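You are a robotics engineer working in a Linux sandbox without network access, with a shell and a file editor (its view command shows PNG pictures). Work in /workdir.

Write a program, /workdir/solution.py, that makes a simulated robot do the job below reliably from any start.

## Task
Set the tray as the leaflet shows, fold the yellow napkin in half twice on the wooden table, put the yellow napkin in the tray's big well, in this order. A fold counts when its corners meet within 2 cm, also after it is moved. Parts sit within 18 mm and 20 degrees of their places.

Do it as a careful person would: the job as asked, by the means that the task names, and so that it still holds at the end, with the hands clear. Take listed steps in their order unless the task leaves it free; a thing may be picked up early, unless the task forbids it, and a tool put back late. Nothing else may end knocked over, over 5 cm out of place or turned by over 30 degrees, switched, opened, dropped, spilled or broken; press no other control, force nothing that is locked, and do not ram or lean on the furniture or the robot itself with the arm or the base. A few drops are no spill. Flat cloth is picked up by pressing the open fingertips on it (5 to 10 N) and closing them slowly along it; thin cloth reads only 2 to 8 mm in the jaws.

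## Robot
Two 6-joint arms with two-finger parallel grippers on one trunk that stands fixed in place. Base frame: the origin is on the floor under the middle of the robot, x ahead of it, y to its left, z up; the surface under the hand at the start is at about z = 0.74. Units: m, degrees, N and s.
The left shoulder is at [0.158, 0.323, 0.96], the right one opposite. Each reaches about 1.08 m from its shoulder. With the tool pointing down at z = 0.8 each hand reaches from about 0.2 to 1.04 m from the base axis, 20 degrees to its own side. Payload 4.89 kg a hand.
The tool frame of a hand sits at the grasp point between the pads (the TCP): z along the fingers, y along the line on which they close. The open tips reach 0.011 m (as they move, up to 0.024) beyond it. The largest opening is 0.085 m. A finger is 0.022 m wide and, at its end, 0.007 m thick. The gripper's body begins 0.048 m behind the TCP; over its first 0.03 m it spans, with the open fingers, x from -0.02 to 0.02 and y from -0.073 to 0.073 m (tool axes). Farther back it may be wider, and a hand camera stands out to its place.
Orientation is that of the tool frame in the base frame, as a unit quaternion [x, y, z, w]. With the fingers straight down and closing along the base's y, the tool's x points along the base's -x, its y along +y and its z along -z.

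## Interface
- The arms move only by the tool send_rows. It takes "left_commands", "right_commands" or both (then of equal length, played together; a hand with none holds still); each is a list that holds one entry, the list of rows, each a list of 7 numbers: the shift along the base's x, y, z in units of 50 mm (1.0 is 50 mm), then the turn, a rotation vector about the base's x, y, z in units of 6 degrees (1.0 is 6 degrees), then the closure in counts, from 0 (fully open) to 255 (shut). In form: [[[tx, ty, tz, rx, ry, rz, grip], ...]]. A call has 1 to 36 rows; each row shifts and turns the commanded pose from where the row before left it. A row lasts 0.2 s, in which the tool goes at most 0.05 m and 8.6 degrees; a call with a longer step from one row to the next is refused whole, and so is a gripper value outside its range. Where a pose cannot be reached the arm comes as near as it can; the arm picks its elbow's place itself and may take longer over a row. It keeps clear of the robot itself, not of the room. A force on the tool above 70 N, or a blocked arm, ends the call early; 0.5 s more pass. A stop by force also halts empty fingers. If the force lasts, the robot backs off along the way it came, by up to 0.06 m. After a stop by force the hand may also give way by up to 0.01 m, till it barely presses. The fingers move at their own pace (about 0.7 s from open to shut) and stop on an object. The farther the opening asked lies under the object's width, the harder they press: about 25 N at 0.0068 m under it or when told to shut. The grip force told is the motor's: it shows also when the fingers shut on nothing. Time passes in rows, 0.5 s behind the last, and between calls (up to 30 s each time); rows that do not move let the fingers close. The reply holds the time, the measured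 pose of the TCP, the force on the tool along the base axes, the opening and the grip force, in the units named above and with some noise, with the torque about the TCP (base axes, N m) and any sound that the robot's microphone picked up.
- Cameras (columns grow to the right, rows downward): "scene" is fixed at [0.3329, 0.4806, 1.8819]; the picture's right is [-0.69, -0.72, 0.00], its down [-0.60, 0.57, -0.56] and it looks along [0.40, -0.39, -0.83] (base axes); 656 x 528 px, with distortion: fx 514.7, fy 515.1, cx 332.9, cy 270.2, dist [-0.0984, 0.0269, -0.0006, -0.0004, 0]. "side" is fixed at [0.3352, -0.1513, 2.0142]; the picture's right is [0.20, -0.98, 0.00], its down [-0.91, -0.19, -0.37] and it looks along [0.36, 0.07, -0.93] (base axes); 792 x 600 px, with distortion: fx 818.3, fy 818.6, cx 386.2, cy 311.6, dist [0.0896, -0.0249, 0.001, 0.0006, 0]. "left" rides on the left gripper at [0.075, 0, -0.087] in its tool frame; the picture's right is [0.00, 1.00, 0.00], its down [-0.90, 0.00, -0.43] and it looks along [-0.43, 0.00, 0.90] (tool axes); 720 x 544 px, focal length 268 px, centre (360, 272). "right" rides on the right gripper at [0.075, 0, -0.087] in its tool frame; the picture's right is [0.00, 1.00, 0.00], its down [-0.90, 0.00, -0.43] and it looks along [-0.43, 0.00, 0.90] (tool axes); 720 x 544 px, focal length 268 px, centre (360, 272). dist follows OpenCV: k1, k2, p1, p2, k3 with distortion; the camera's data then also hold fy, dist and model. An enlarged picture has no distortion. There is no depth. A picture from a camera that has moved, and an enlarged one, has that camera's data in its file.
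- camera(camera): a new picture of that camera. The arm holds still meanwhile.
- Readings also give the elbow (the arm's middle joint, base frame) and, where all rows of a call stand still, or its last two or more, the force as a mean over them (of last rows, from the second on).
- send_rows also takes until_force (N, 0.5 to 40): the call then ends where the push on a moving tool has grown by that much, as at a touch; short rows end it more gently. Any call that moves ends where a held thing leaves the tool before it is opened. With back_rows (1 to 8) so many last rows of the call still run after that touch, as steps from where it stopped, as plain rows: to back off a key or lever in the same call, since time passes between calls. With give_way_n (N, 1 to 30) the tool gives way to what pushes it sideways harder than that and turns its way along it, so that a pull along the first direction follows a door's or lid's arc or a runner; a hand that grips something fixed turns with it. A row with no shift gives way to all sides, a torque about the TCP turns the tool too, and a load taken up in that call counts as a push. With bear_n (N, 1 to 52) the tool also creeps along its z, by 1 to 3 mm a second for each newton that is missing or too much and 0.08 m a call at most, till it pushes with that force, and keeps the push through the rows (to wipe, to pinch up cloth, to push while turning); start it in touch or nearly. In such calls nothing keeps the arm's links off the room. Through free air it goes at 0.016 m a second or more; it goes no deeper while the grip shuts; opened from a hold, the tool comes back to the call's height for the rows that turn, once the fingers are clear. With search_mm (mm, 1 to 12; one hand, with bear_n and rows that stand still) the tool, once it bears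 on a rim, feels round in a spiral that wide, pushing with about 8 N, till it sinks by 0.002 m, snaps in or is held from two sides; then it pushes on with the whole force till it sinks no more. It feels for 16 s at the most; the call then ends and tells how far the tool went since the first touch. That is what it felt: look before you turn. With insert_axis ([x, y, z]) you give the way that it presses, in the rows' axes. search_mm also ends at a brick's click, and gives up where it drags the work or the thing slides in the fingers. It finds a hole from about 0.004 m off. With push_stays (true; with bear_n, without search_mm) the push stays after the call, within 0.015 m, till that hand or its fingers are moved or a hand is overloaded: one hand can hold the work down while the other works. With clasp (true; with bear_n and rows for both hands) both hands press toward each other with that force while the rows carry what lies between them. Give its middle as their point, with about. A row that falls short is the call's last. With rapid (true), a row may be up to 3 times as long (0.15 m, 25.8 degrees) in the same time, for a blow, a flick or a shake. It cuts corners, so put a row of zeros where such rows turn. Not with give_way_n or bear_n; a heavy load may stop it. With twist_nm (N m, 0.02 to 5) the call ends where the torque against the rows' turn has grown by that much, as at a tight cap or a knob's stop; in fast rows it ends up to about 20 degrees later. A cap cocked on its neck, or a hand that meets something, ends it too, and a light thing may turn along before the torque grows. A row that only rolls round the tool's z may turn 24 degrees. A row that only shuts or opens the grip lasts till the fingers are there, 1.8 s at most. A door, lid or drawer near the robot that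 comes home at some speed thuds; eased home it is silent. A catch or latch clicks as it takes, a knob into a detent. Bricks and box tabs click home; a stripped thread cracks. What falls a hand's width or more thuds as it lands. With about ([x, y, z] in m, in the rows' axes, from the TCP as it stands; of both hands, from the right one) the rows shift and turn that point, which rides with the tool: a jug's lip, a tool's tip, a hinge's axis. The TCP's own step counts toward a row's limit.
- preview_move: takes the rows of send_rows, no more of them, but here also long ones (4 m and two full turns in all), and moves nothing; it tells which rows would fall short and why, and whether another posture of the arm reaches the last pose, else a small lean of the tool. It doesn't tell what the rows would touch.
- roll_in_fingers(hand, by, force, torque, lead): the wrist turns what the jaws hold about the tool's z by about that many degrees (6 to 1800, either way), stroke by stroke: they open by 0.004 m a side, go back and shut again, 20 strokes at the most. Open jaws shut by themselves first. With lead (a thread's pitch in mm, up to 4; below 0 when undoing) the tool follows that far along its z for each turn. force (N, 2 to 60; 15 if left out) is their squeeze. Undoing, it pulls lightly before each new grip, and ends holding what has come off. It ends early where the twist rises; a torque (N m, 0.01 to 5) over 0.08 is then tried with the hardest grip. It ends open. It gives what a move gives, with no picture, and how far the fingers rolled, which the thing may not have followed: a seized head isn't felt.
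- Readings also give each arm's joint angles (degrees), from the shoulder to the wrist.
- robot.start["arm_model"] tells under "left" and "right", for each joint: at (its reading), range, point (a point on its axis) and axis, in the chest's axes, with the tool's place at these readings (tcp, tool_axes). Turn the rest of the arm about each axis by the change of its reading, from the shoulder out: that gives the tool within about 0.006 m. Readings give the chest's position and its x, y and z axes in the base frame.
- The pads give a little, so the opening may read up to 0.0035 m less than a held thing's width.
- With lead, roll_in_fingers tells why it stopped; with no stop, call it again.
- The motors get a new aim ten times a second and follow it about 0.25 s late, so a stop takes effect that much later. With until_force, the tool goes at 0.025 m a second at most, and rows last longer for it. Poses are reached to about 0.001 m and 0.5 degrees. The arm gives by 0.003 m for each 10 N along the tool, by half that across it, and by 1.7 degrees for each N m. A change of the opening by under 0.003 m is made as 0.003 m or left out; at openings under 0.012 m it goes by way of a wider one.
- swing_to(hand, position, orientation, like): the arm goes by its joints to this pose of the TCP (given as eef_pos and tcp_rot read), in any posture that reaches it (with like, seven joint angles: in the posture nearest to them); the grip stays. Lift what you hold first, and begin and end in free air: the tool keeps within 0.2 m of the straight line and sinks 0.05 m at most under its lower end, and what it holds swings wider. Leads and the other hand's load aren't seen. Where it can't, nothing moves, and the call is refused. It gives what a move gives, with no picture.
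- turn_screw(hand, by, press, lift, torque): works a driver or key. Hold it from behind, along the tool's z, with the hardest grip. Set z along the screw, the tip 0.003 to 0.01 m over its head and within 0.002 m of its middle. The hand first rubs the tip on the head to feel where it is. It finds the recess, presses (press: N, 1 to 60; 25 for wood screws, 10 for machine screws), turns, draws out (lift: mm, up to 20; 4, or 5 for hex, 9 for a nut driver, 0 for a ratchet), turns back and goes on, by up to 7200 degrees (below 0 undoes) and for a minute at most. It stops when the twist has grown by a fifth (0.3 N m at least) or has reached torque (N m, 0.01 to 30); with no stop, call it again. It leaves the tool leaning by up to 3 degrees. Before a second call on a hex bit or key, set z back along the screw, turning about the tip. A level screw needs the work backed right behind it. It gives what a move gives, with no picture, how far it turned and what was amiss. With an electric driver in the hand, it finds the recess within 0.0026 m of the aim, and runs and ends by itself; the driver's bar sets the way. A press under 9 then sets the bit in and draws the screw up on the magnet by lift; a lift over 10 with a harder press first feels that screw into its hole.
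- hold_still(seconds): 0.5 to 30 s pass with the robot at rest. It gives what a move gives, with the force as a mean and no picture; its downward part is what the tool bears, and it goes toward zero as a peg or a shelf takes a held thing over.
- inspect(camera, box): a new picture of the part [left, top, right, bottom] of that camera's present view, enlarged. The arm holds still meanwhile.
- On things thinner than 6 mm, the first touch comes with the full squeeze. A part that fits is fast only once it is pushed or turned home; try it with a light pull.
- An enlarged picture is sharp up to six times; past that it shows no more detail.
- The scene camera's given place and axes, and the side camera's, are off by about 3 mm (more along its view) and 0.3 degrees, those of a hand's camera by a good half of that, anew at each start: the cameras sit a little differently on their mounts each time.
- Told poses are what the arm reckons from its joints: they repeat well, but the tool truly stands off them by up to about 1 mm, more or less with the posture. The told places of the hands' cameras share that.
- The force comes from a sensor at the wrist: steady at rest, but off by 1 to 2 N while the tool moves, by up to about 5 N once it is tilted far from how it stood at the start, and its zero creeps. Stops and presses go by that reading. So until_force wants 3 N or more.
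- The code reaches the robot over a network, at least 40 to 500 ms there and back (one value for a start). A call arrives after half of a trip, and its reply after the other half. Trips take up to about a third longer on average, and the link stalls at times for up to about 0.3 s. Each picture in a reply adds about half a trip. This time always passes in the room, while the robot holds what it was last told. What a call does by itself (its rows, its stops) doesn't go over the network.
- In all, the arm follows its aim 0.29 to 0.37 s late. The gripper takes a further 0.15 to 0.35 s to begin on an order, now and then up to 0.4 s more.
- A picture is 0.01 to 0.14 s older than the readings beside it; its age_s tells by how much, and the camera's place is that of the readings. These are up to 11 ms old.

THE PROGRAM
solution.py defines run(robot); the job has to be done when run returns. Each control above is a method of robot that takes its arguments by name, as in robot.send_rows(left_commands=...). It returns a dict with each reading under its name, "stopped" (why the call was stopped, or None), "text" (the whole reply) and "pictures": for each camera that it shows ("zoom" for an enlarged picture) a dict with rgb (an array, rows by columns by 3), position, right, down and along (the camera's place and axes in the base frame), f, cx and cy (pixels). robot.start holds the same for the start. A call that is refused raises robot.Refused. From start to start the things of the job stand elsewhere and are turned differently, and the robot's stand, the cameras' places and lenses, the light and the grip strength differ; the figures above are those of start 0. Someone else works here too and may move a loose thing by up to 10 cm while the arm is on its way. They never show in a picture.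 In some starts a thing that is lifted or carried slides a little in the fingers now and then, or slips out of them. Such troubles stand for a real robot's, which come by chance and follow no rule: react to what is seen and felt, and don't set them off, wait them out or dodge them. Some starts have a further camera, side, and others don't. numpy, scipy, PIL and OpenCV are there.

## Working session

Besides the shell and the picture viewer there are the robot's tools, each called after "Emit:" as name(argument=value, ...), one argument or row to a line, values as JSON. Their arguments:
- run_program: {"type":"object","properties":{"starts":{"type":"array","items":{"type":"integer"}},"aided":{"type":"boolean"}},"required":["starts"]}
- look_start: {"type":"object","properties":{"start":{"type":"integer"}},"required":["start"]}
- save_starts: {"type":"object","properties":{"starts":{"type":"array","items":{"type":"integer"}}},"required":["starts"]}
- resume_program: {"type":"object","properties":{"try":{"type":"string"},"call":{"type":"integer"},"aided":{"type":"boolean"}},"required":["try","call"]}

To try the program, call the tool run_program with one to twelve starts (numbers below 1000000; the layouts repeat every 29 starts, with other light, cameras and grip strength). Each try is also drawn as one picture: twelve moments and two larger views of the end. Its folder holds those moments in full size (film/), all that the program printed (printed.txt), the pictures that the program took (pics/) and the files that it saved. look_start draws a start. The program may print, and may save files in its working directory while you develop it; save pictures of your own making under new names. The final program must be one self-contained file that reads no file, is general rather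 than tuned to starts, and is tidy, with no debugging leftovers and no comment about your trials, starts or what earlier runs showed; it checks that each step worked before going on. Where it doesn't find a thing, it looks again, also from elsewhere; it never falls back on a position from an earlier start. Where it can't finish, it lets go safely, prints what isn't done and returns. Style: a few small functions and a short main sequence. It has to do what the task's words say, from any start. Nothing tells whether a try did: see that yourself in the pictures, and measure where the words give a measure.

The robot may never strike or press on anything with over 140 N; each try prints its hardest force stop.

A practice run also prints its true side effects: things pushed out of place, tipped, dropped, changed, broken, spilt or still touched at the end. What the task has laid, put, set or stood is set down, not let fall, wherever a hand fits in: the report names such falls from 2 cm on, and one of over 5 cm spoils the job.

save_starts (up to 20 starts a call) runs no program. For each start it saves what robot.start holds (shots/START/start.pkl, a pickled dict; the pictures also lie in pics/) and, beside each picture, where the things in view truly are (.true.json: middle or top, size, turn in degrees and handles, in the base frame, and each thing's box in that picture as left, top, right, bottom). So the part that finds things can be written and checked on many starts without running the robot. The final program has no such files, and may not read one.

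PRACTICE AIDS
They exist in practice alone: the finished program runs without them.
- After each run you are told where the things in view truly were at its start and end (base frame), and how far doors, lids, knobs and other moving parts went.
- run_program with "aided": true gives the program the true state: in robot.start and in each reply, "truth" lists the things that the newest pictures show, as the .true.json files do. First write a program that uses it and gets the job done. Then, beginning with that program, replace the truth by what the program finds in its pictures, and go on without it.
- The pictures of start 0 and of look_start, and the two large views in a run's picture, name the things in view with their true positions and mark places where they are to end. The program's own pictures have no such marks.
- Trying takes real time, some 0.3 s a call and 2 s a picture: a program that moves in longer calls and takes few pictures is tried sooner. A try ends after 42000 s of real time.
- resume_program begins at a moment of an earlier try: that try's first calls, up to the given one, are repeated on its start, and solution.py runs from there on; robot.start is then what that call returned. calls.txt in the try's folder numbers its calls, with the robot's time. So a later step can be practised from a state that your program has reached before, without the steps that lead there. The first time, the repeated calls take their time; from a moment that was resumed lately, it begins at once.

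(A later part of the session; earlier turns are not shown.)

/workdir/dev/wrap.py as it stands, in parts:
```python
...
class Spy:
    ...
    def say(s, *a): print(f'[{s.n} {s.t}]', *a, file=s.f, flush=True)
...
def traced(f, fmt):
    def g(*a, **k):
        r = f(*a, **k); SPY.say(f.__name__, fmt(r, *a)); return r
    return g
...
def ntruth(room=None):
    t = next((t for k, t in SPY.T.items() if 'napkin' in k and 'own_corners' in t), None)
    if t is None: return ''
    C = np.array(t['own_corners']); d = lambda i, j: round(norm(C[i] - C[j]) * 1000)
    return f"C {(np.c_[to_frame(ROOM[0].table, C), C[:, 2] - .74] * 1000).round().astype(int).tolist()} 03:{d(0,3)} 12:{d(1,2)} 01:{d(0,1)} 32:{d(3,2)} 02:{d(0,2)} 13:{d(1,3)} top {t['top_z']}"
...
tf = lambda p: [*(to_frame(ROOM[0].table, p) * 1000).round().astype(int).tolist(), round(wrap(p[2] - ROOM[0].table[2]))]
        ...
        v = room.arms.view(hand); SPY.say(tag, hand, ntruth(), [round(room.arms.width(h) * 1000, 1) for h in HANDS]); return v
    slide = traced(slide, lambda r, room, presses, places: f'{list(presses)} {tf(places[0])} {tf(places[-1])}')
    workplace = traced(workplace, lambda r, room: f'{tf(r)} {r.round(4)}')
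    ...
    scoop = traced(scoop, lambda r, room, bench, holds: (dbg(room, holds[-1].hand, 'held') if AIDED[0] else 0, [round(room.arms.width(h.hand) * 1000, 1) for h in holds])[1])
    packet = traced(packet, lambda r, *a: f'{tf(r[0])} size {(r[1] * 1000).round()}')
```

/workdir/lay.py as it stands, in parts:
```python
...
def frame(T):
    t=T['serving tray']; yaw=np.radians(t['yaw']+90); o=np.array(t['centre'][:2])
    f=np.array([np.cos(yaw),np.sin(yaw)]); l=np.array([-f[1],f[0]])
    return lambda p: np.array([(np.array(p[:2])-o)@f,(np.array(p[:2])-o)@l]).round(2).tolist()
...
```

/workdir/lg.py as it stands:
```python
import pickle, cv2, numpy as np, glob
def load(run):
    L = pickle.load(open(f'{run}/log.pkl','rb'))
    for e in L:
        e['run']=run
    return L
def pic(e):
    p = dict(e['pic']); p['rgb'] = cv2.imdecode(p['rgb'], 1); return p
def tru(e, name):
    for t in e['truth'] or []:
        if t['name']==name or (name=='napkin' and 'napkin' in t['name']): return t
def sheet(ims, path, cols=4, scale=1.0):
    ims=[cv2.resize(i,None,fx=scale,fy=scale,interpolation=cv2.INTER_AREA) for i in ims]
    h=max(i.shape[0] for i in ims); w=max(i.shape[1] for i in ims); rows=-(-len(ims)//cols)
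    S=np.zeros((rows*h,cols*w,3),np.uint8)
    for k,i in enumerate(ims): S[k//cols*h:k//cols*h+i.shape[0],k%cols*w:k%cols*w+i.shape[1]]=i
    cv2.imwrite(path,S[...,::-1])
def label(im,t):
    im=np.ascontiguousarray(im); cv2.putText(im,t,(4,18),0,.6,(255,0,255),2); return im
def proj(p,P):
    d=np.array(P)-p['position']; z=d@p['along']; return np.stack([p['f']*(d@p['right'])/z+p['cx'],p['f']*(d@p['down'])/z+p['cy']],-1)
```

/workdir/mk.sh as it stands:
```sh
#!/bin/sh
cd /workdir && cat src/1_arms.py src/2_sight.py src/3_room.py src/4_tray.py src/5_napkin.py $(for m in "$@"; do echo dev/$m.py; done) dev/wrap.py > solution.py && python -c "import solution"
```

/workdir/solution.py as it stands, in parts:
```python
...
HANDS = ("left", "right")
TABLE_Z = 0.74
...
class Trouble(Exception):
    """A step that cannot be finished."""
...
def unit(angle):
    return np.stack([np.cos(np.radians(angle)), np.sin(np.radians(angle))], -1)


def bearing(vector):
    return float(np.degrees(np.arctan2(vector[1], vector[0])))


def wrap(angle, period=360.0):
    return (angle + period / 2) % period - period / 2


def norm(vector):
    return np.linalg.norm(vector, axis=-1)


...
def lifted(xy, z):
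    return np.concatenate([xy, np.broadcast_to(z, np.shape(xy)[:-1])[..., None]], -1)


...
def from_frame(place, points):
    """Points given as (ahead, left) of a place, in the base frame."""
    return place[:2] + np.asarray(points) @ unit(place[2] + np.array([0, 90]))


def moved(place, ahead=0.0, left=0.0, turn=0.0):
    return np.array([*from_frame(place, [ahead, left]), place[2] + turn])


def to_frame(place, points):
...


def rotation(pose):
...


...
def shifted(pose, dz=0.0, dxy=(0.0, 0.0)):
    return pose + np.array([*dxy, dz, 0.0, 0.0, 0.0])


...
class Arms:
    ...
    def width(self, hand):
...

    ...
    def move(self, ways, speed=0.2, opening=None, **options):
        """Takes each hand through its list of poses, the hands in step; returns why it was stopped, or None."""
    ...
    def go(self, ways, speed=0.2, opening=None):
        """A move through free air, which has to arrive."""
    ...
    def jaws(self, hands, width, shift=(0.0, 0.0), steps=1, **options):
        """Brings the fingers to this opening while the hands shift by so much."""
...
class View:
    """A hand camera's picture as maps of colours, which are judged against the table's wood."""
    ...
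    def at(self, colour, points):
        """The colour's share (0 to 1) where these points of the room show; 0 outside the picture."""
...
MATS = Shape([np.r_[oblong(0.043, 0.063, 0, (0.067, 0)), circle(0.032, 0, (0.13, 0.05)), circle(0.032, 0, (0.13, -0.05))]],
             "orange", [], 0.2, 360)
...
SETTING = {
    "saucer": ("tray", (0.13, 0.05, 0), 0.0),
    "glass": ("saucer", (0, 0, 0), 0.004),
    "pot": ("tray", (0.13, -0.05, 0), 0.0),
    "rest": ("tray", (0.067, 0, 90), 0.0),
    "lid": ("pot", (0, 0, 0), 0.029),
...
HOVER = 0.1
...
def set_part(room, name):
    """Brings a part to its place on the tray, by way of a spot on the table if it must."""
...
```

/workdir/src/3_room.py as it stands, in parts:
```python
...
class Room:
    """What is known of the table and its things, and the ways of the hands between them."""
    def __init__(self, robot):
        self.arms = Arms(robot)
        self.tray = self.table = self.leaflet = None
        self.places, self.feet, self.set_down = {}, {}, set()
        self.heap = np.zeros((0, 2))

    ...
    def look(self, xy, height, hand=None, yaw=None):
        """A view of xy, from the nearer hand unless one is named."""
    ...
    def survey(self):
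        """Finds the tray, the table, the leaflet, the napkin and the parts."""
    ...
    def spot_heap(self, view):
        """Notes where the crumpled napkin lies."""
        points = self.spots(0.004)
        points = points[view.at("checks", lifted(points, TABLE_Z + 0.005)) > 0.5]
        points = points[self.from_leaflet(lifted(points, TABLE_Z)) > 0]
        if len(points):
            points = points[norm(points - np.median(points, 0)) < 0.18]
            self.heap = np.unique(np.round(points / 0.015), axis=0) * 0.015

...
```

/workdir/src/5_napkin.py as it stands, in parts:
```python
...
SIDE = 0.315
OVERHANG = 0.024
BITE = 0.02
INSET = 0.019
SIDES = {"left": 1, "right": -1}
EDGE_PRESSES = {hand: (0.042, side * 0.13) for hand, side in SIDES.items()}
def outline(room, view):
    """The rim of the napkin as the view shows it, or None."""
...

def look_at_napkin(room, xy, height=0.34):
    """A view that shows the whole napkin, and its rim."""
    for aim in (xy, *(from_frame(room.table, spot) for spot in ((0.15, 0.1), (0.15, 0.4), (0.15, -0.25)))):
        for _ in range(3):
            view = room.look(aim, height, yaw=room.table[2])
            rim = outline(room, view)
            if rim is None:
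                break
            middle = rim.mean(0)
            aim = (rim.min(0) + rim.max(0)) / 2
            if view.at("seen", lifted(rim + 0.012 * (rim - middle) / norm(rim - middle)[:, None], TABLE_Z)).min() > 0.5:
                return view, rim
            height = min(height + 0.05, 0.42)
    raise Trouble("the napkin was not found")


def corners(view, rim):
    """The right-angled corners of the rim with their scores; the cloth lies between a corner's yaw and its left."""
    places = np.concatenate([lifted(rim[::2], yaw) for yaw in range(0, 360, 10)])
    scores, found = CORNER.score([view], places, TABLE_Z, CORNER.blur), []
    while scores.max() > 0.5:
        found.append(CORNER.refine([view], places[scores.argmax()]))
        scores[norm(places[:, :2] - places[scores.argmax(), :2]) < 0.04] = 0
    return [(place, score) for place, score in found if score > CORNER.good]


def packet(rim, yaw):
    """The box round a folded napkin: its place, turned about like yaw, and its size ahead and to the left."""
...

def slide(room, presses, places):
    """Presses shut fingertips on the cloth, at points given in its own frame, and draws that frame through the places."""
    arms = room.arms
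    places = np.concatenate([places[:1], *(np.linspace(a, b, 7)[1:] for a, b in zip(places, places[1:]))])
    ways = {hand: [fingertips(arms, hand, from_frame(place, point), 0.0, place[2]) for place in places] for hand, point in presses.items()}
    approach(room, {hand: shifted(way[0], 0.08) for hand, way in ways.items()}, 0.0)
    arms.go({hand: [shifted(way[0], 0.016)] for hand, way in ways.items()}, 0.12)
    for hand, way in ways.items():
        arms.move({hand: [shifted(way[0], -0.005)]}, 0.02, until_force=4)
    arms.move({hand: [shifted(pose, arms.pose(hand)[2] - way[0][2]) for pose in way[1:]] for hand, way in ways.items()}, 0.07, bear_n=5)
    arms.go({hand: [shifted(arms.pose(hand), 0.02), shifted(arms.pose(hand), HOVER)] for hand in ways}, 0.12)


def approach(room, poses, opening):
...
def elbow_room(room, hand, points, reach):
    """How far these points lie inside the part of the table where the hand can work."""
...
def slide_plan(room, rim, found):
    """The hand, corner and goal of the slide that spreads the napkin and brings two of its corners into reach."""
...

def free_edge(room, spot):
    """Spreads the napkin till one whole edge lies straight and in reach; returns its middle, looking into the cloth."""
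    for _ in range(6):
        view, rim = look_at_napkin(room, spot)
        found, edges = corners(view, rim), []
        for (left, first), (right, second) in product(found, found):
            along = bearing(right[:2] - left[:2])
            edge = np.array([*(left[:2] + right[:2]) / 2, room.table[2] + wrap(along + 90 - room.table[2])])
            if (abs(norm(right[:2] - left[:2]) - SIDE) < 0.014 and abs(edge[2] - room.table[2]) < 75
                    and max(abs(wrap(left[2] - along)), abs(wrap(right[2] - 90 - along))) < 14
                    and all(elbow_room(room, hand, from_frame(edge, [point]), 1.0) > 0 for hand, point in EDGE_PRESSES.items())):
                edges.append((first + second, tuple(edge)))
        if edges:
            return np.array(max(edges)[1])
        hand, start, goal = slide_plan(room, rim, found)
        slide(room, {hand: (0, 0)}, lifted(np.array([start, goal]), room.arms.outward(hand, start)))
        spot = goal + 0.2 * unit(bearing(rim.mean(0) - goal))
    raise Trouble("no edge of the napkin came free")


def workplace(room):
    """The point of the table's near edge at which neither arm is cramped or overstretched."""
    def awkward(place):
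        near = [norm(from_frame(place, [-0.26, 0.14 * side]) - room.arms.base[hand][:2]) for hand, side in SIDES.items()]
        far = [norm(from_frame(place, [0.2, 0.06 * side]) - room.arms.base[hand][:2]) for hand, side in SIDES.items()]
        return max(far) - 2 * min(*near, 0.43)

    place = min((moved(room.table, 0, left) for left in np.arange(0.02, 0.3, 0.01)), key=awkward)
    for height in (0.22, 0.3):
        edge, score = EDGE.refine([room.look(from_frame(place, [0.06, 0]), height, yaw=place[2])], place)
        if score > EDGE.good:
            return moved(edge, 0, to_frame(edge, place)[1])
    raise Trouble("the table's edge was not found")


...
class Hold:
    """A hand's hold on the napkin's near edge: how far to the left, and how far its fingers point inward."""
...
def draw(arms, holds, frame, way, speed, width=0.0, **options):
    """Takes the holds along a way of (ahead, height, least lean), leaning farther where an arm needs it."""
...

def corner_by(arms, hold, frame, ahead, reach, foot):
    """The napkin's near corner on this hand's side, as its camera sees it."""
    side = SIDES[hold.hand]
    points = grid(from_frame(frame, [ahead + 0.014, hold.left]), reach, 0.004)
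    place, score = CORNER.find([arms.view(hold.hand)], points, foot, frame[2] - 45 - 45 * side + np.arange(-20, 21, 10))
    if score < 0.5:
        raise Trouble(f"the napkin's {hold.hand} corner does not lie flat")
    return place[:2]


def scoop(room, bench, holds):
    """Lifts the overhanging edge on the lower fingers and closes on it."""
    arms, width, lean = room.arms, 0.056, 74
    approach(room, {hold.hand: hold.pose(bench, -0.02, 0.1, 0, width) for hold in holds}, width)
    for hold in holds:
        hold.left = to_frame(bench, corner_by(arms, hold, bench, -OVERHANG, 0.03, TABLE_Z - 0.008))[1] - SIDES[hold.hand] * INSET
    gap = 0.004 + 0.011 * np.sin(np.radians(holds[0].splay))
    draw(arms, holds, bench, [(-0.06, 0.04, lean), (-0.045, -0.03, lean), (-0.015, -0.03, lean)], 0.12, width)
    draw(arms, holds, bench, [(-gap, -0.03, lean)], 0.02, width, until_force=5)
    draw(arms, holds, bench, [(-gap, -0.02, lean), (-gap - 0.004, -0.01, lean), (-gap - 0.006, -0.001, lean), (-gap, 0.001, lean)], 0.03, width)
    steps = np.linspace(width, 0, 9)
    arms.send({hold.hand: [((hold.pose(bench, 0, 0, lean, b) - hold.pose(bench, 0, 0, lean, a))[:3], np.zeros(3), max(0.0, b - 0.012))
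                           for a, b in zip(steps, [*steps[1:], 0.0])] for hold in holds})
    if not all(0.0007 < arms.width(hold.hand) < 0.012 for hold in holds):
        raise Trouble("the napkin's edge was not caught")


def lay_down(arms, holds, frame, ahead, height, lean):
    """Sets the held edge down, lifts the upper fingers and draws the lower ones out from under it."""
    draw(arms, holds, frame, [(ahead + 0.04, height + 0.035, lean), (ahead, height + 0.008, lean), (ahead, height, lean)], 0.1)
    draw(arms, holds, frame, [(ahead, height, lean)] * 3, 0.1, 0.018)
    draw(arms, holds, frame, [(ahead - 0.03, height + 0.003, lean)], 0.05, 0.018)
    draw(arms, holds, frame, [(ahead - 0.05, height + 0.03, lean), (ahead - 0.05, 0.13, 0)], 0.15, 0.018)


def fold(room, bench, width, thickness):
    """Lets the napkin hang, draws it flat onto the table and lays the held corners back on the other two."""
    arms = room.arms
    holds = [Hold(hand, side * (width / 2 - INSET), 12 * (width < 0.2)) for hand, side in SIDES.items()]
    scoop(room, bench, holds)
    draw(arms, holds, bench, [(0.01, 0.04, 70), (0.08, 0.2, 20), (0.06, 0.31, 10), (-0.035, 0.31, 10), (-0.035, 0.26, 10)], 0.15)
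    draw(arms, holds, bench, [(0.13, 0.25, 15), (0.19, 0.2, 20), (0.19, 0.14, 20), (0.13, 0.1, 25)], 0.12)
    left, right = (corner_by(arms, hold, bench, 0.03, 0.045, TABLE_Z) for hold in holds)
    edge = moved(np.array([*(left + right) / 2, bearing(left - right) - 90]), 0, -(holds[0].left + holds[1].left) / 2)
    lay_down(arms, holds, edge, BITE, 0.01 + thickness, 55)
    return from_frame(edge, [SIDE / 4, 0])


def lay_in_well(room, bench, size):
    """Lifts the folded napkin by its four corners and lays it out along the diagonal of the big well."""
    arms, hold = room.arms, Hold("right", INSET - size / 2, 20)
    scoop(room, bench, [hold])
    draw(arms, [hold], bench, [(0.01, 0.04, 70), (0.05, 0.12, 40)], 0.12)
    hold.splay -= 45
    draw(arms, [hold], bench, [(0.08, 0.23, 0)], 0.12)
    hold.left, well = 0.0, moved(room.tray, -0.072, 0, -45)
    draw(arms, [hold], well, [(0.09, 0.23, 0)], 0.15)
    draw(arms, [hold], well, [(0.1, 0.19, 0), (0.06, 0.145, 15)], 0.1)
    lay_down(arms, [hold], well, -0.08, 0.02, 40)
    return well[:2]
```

View /workdir/pics/a.png

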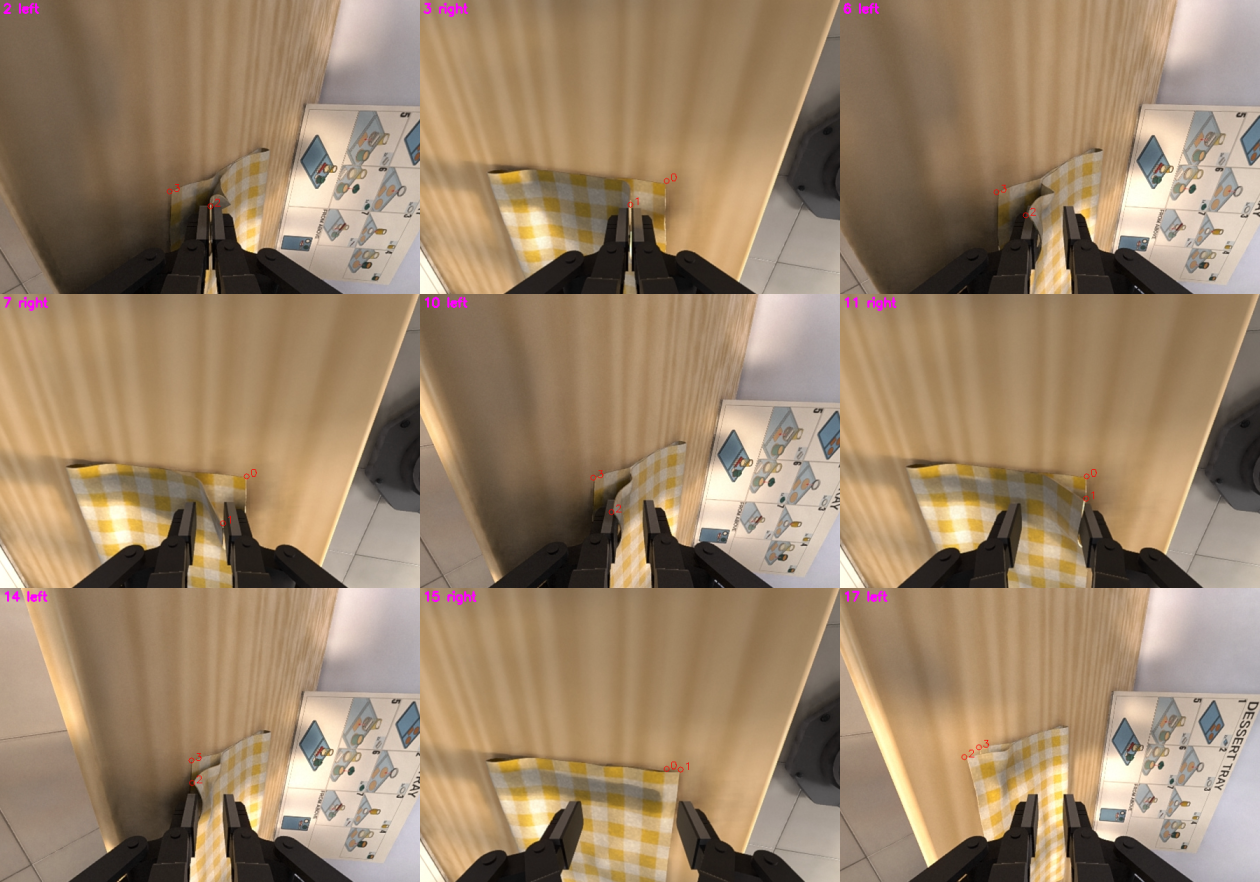

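```bash
cd /workdir && python - <<'E'
s=open('src/5_napkin.py').read()
def rep(a,b):
    global s
    assert a in s, a
    s=s.replace(a,b)
rep('''OVERHANG = 0.024
BITE = 0.02
''','''OVERHANG = 0.022
BITE = 0.022
''')
a=s.index('def look_at_napkin'); b=s.index('def corners')
s=s[:a]+'''def look_at_napkin(room, height=0.3):
    """A view that shows the whole napkin, and its rim."""
    for aim in (room.napkin, *(from_frame(room.table, spot) for spot in ((0.15, 0.1), (0.15, 0.4), (0.15, -0.25)))):
        for _ in range(3):
            view = room.look(aim, height, yaw=room.table[2])
            rim = outline(room, view)
            if rim is None:
                break
            outward = (rim - rim.mean(0)) / norm(rim - rim.mean(0))[:, None]
            room.napkin = aim = (rim.min(0) + rim.max(0)) / 2
            if view.at("seen", lifted(rim + 0.012 * outward, TABLE_Z)).min() > 0.5:
                return view, rim
            height = min(height + 0.06, 0.42)
    raise Trouble("the napkin was not found")


def lies_still(view, rim):
    """Whether the part of the rim that this view shows is still the napkin's."""
    outward = 0.012 * (rim - rim.mean(0)) / norm(rim - rim.mean(0))[:, None]
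    inner, outer = lifted(rim - outward, TABLE_Z + 0.003), lifted(rim + outward, TABLE_Z + 0.003)
    seen = view.at("seen", inner) * view.at("seen", outer)
    return ((view.at("cloth", inner) - view.at("cloth", outer)) * seen).sum() > 0.5 * seen.sum()


'''+s[b:]
rep('''def slide(room, presses, places):''','''def slide(room, rim, presses, places):''')
rep('''    arms.go({hand: [shifted(way[0], 0.016)]''','''    if not all(lies_still(arms.view(hand), rim) for hand in ways):
        raise Trouble("the napkin has moved")
    arms.go({hand: [shifted(way[0], 0.016)]''')
rep('''shifted(arms.pose(hand), HOVER)] for hand in ways}, 0.12)
''','''shifted(arms.pose(hand), HOVER)] for hand in ways}, 0.12)
    room.napkin = from_frame(places[-1], to_frame(places[0], room.napkin))
''')
a=s.index('def free_edge'); b=s.index('def workplace')
s=s[:a]+'''def free_edge(room, found):
    """The middle of a whole edge that lies straight and in reach, looking into the cloth; None if there is none."""
    edges = []
    for (left, first), (right, second) in product(found, found):
        along = bearing(right[:2] - left[:2])
        edge = np.array([*(left[:2] + right[:2]) / 2, room.table[2] + wrap(along + 90 - room.table[2])])
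        if (abs(norm(right[:2] - left[:2]) - SIDE) < 0.016 and abs(edge[2] - room.table[2]) < 75
                and max(abs(wrap(left[2] - along)), abs(wrap(right[2] - 90 - along))) < 14
                and all(elbow_room(room, hand, from_frame(edge, [point]), 1.0) > -0.01 for hand, point in EDGE_PRESSES.items())):
            edges.append((first + second, tuple(edge)))
    return np.array(max(edges)[1]) if edges else None


'''+s[b:]
rep("-OVERHANG, 0.03, TABLE_Z - 0.008))","-OVERHANG, 0.03))")
rep("def corner_by(arms, hold, frame, ahead, reach, foot):","def corner_by(arms, hold, frame, ahead, reach):")
rep("points, foot, frame[2] - 45","points, yaws=frame[2] - 45")
a=s.index('def lay_down')
s=s[:a]+'''def lay_down(arms, holds, frame, ahead, height, lean):
    """Sets the held edge down, lifts the upper fingers and draws the lower ones out from under it."""
    draw(arms, holds, frame, [(ahead + 0.04, height + 0.025, lean), (ahead + 0.01, height + 0.003, lean), (ahead, height, lean)], 0.08)
    draw(arms, holds, frame, [(ahead, height, lean)] * 3, 0.1, 0.02)
    draw(arms, holds, frame, [(ahead - 0.035, height, lean)], 0.05, 0.02)
    draw(arms, holds, frame, [(ahead - 0.05, height + 0.03, lean), (ahead - 0.05, 0.13, 0)], 0.15, 0.02)


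def fold(room, bench, width):
    """Lets the napkin hang, draws it flat onto the table and lays the held corners back on the other two."""
    arms, doubled = room.arms, width < 0.7 * SIDE
    holds = [Hold(hand, side * (width / 2 - INSET), 12 if doubled else 0) for hand, side in SIDES.items()]
    scoop(room, bench, holds)
    draw(arms, holds, bench, [(0.01, 0.04, 70), (0.08, 0.2, 20), (0.06, 0.31, 10), (-0.035, 0.31, 10), (-0.035, 0.26, 10)], 0.15)
    draw(arms, holds, bench, [(0.11, 0.25, 15), (0.165, 0.2, 20), (0.2, 0.13, 25), (0.195, 0.08, 25), (0.145, 0.06, 25)], 0.12)
    left, right = (to_frame(bench, corner_by(arms, hold, bench, 0.03, 0.045)) for hold in holds)
    ahead = right[0] if doubled else (left[0] + right[0]) / 2
    edge = moved(bench, ahead, (left[1] + right[1] - holds[0].left - holds[1].left) / 2)
    lay_down(arms, holds, edge, BITE, 0.016 if doubled else 0.011, 55)
    room.napkin = from_frame(edge, [SIDE / 4, 0])


def halve(room, bench, view, rim):
    """Folds the napkin once; while no edge of it lies free, spreads it by a corner instead."""
    found = corners(view, rim)
    edge = free_edge(room, found)
    if edge is None:
        hand, start, goal = slide_plan(room, rim, found)
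        slide(room, rim, {hand: (0, 0)}, lifted(np.array([start, goal]), room.arms.outward(hand, start)))
        room.napkin = goal + 0.2 * unit(bearing(rim.mean(0) - goal))
    else:
        slide(room, rim, EDGE_PRESSES, [edge, moved(bench, 0.015), moved(bench, -OVERHANG)])
        fold(room, bench, SIDE)


def quarter(room, bench, view, rim):
    """Turns the halved napkin's left end toward the table's edge and folds it again."""
    place, size = packet(rim, bench[2])
    if size[0] > size[1]:
        place, size = place + [0, 0, 90], size[::-1]
    pivot = moved(bench, 0.15)
    slide(room, rim, {"left": (0, size[1] / 2 - 0.045), "right": (0, 0.055 - size[1] / 2)},
          [place, [*pivot[:2], place[2]], pivot + [0, 0, 90], moved(bench, size[1] / 2 - OVERHANG, 0, 90)])
    fold(room, bench, size[0])


def lay_in_well(room, bench, view, rim):
    """Lifts the folded napkin by its four corners and lays it out along the diagonal of the big well."""
    arms, (place, size) = room.arms, packet(rim, bench[2])
    slide(room, rim, {"right": (0.05 - size[0] / 2, 0)}, [place, moved(bench, size[0] / 2 - OVERHANG - 0.003)])
    hold = Hold("right", INSET - size[1] / 2, 20)
    scoop(room, bench, [hold])
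    draw(arms, [hold], bench, [(0.01, 0.04, 70), (0.05, 0.12, 40)], 0.12)
    hold.splay -= 45
    draw(arms, [hold], bench, [(0.08, 0.23, 0)], 0.12)
    hold.left, well = 0.0, moved(room.tray, WELL, 0, -45)
    draw(arms, [hold], well, [(0.09, 0.23, 0)], 0.15)
    draw(arms, [hold], well, [(0.1, 0.19, 0), (0.06, 0.145, 15)], 0.1)
    lay_down(arms, [hold], well, -0.082, 0.02, 40)
    room.napkin = well[:2]


def steps_done(room, rim):
    """How far the napkin has come, by its shape: 1 if halved, 2 if folded twice, 3 if it lies so in the well."""
    place, size = packet(rim, room.tray[2])
    if cv2.contourArea(rim.astype(np.float32)) < 0.88 * size.prod() or abs(min(size) - SIDE / 2) > 0.02:
        return 0
    if abs(max(size) - SIDE / 2) > 0.025:
        return int(abs(max(size) - SIDE) < 0.025)
    return 2 + int(norm(place[:2] - from_frame(room.tray, [WELL, 0])) < 0.035)


def let_go(room):
    """Sets down over the table whatever the hands still hold, opens them and lifts them clear."""
    arms = room.arms
    holding = [hand for hand in HANDS if arms.opening[hand] == 0 and arms.width(hand) > 0.0007]
    aloft = {hand: arms.pose(hand) for hand in holding if arms.pose(hand)[2] > TABLE_Z + 0.05}
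    for hand, pose in aloft.items():
        pose = shifted(pose, 0, (0.16 - to_frame(room.table, pose)[0]) * unit(room.table[2]))
        aloft[hand] = [pose, shifted(pose, TABLE_Z + 0.04 - pose[2])]
    if aloft:
        arms.move(aloft, 0.025, until_force=8)
    if holding:
        arms.jaws(holding, 0.03)
    for hand in HANDS:
        pose = arms.pose(hand)
        if pose[2] < TABLE_Z + HOVER:
            back = pose + [*(-0.04 * rotation(pose).apply([0, 0, 1])), 0, 0, 0]
            arms.move({hand: [back, [*back[:2], TABLE_Z + 0.15, back[3], 0, 0]]}, 0.1)


def fold_and_lay(room):
    """Folds the napkin twice and lays it in the well, looking after each step at what is left to do."""
    bench, done = workplace(room), -1
    for _ in range(12):
        view, rim = look_at_napkin(room, 0.24 if done > 0 else 0.3)
        done = min(done + 1, steps_done(room, rim))
        if done == 3:
            return
        try:
            (halve, quarter, lay_in_well)[done](room, bench, view, rim)
        except Trouble as trouble:
            print("Trying again:", trouble)
            let_go(room)
    raise Trouble("the napkin could not be " + ("folded", "folded a second time", "laid in the well")[done])
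'''
rep("SIDES = {","WELL = -0.072\nSIDES = {")
open('src/5_napkin.py','w').write(s)
s=open('src/3_room.py').read()
rep("self.tray = self.table = self.leaflet = None","self.tray = self.table = self.leaflet = self.napkin = None")
rep('''        if len(points):
            points = points[norm(points - np.median(points, 0)) < 0.18]
''','''        self.napkin = np.median(points, 0) if len(points) else from_frame(self.table, [0.15, 0])
        if len(points):
            points = points[norm(points - self.napkin) < 0.18]
''')
open('src/3_room.py','w').write(s)
s=open('dev/wrap.py').read()
rep("lambda r, room, presses, places:","lambda r, room, rim, presses, places:")
rep("    packet = traced(packet, lambda r, *a: f'{tf(r[0])} size {(r[1] * 1000).round()}')\n",'''    steps_done = traced(steps_done, lambda r, room, rim: f'{r} {tf(packet(rim, room.tray[2])[0])} size {(packet(rim, room.tray[2])[1] * 1000).round()} fill {cv2.contourArea(rim.astype(np.float32)) / packet(rim, room.tray[2])[1].prod():.2f}')
    _ls = lies_still
    def lies_still(view, rim):
        r = _ls(view, rim)
        if not r: SPY.say('MOVED', ntruth())
        return r
    _lg = let_go
    def let_go(room): SPY.say('RETRY', sys.exc_info()[1]); _lg(room)
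''')
open('dev/wrap.py','w').write(s)
E
cat > dev/m2.py <<'E'

def run(robot):
    room = Room(robot)
    try:
        if robot.start['time_s'] > 1:
            MATS.good = -1; ft = Room.find_tray
            def ft2(self):
                v = ft(self); self.tray[2] = wrap(self.tray[2], 180); return v
            Room.find_tray = ft2; Room.spot_parts = lambda *a: []
        room.survey()
        if robot.start['time_s'] < 1:
            for name in SETTING:
                set_part(room, name)
        fold_and_lay(room)
    except Trouble as trouble:
        print("Not done:", trouble); SPY.say('TROUBLE', trouble)
E
./mk.sh m2 && python - <<'E'
import solution as S, numpy as np
from lg import *
class R: start=dict(**{'chest position':[0,0,.9601]},left_gripper_width=0,right_gripper_width=0)
room=S.Room(R); room.tray = np.array([.825, -.419, 0]); room.table = np.array([.605, -.097, 0.3]); room.leaflet = np.array([.992, -.014, 0.])
L={e['n']:e for e in load('runs/024_start13')}
import cv2
for n in (17,45,73,96):
    v=S.View(pic(L[n])); rim=S.outline(room,v); pl,size=S.packet(rim,0)
    print(n,size.round(3),round(cv2.contourArea(rim.astype(np.float32))/size.prod(),2),[S._ls(v,rim+d) for d in (0,.005,.01,.02)])
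E
```

```text
17 [0.306 0.304] 0.78 [np.True_, np.True_, np.True_, np.False_]
45 [0.157 0.317] 0.95 [np.True_, np.True_, np.False_, np.False_]
73 [0.162 0.161] 0.95 [np.True_, np.True_, np.True_, np.False_]
96 [0.168 0.168] 0.95 [np.True_, np.True_, np.True_, np.False_]
```

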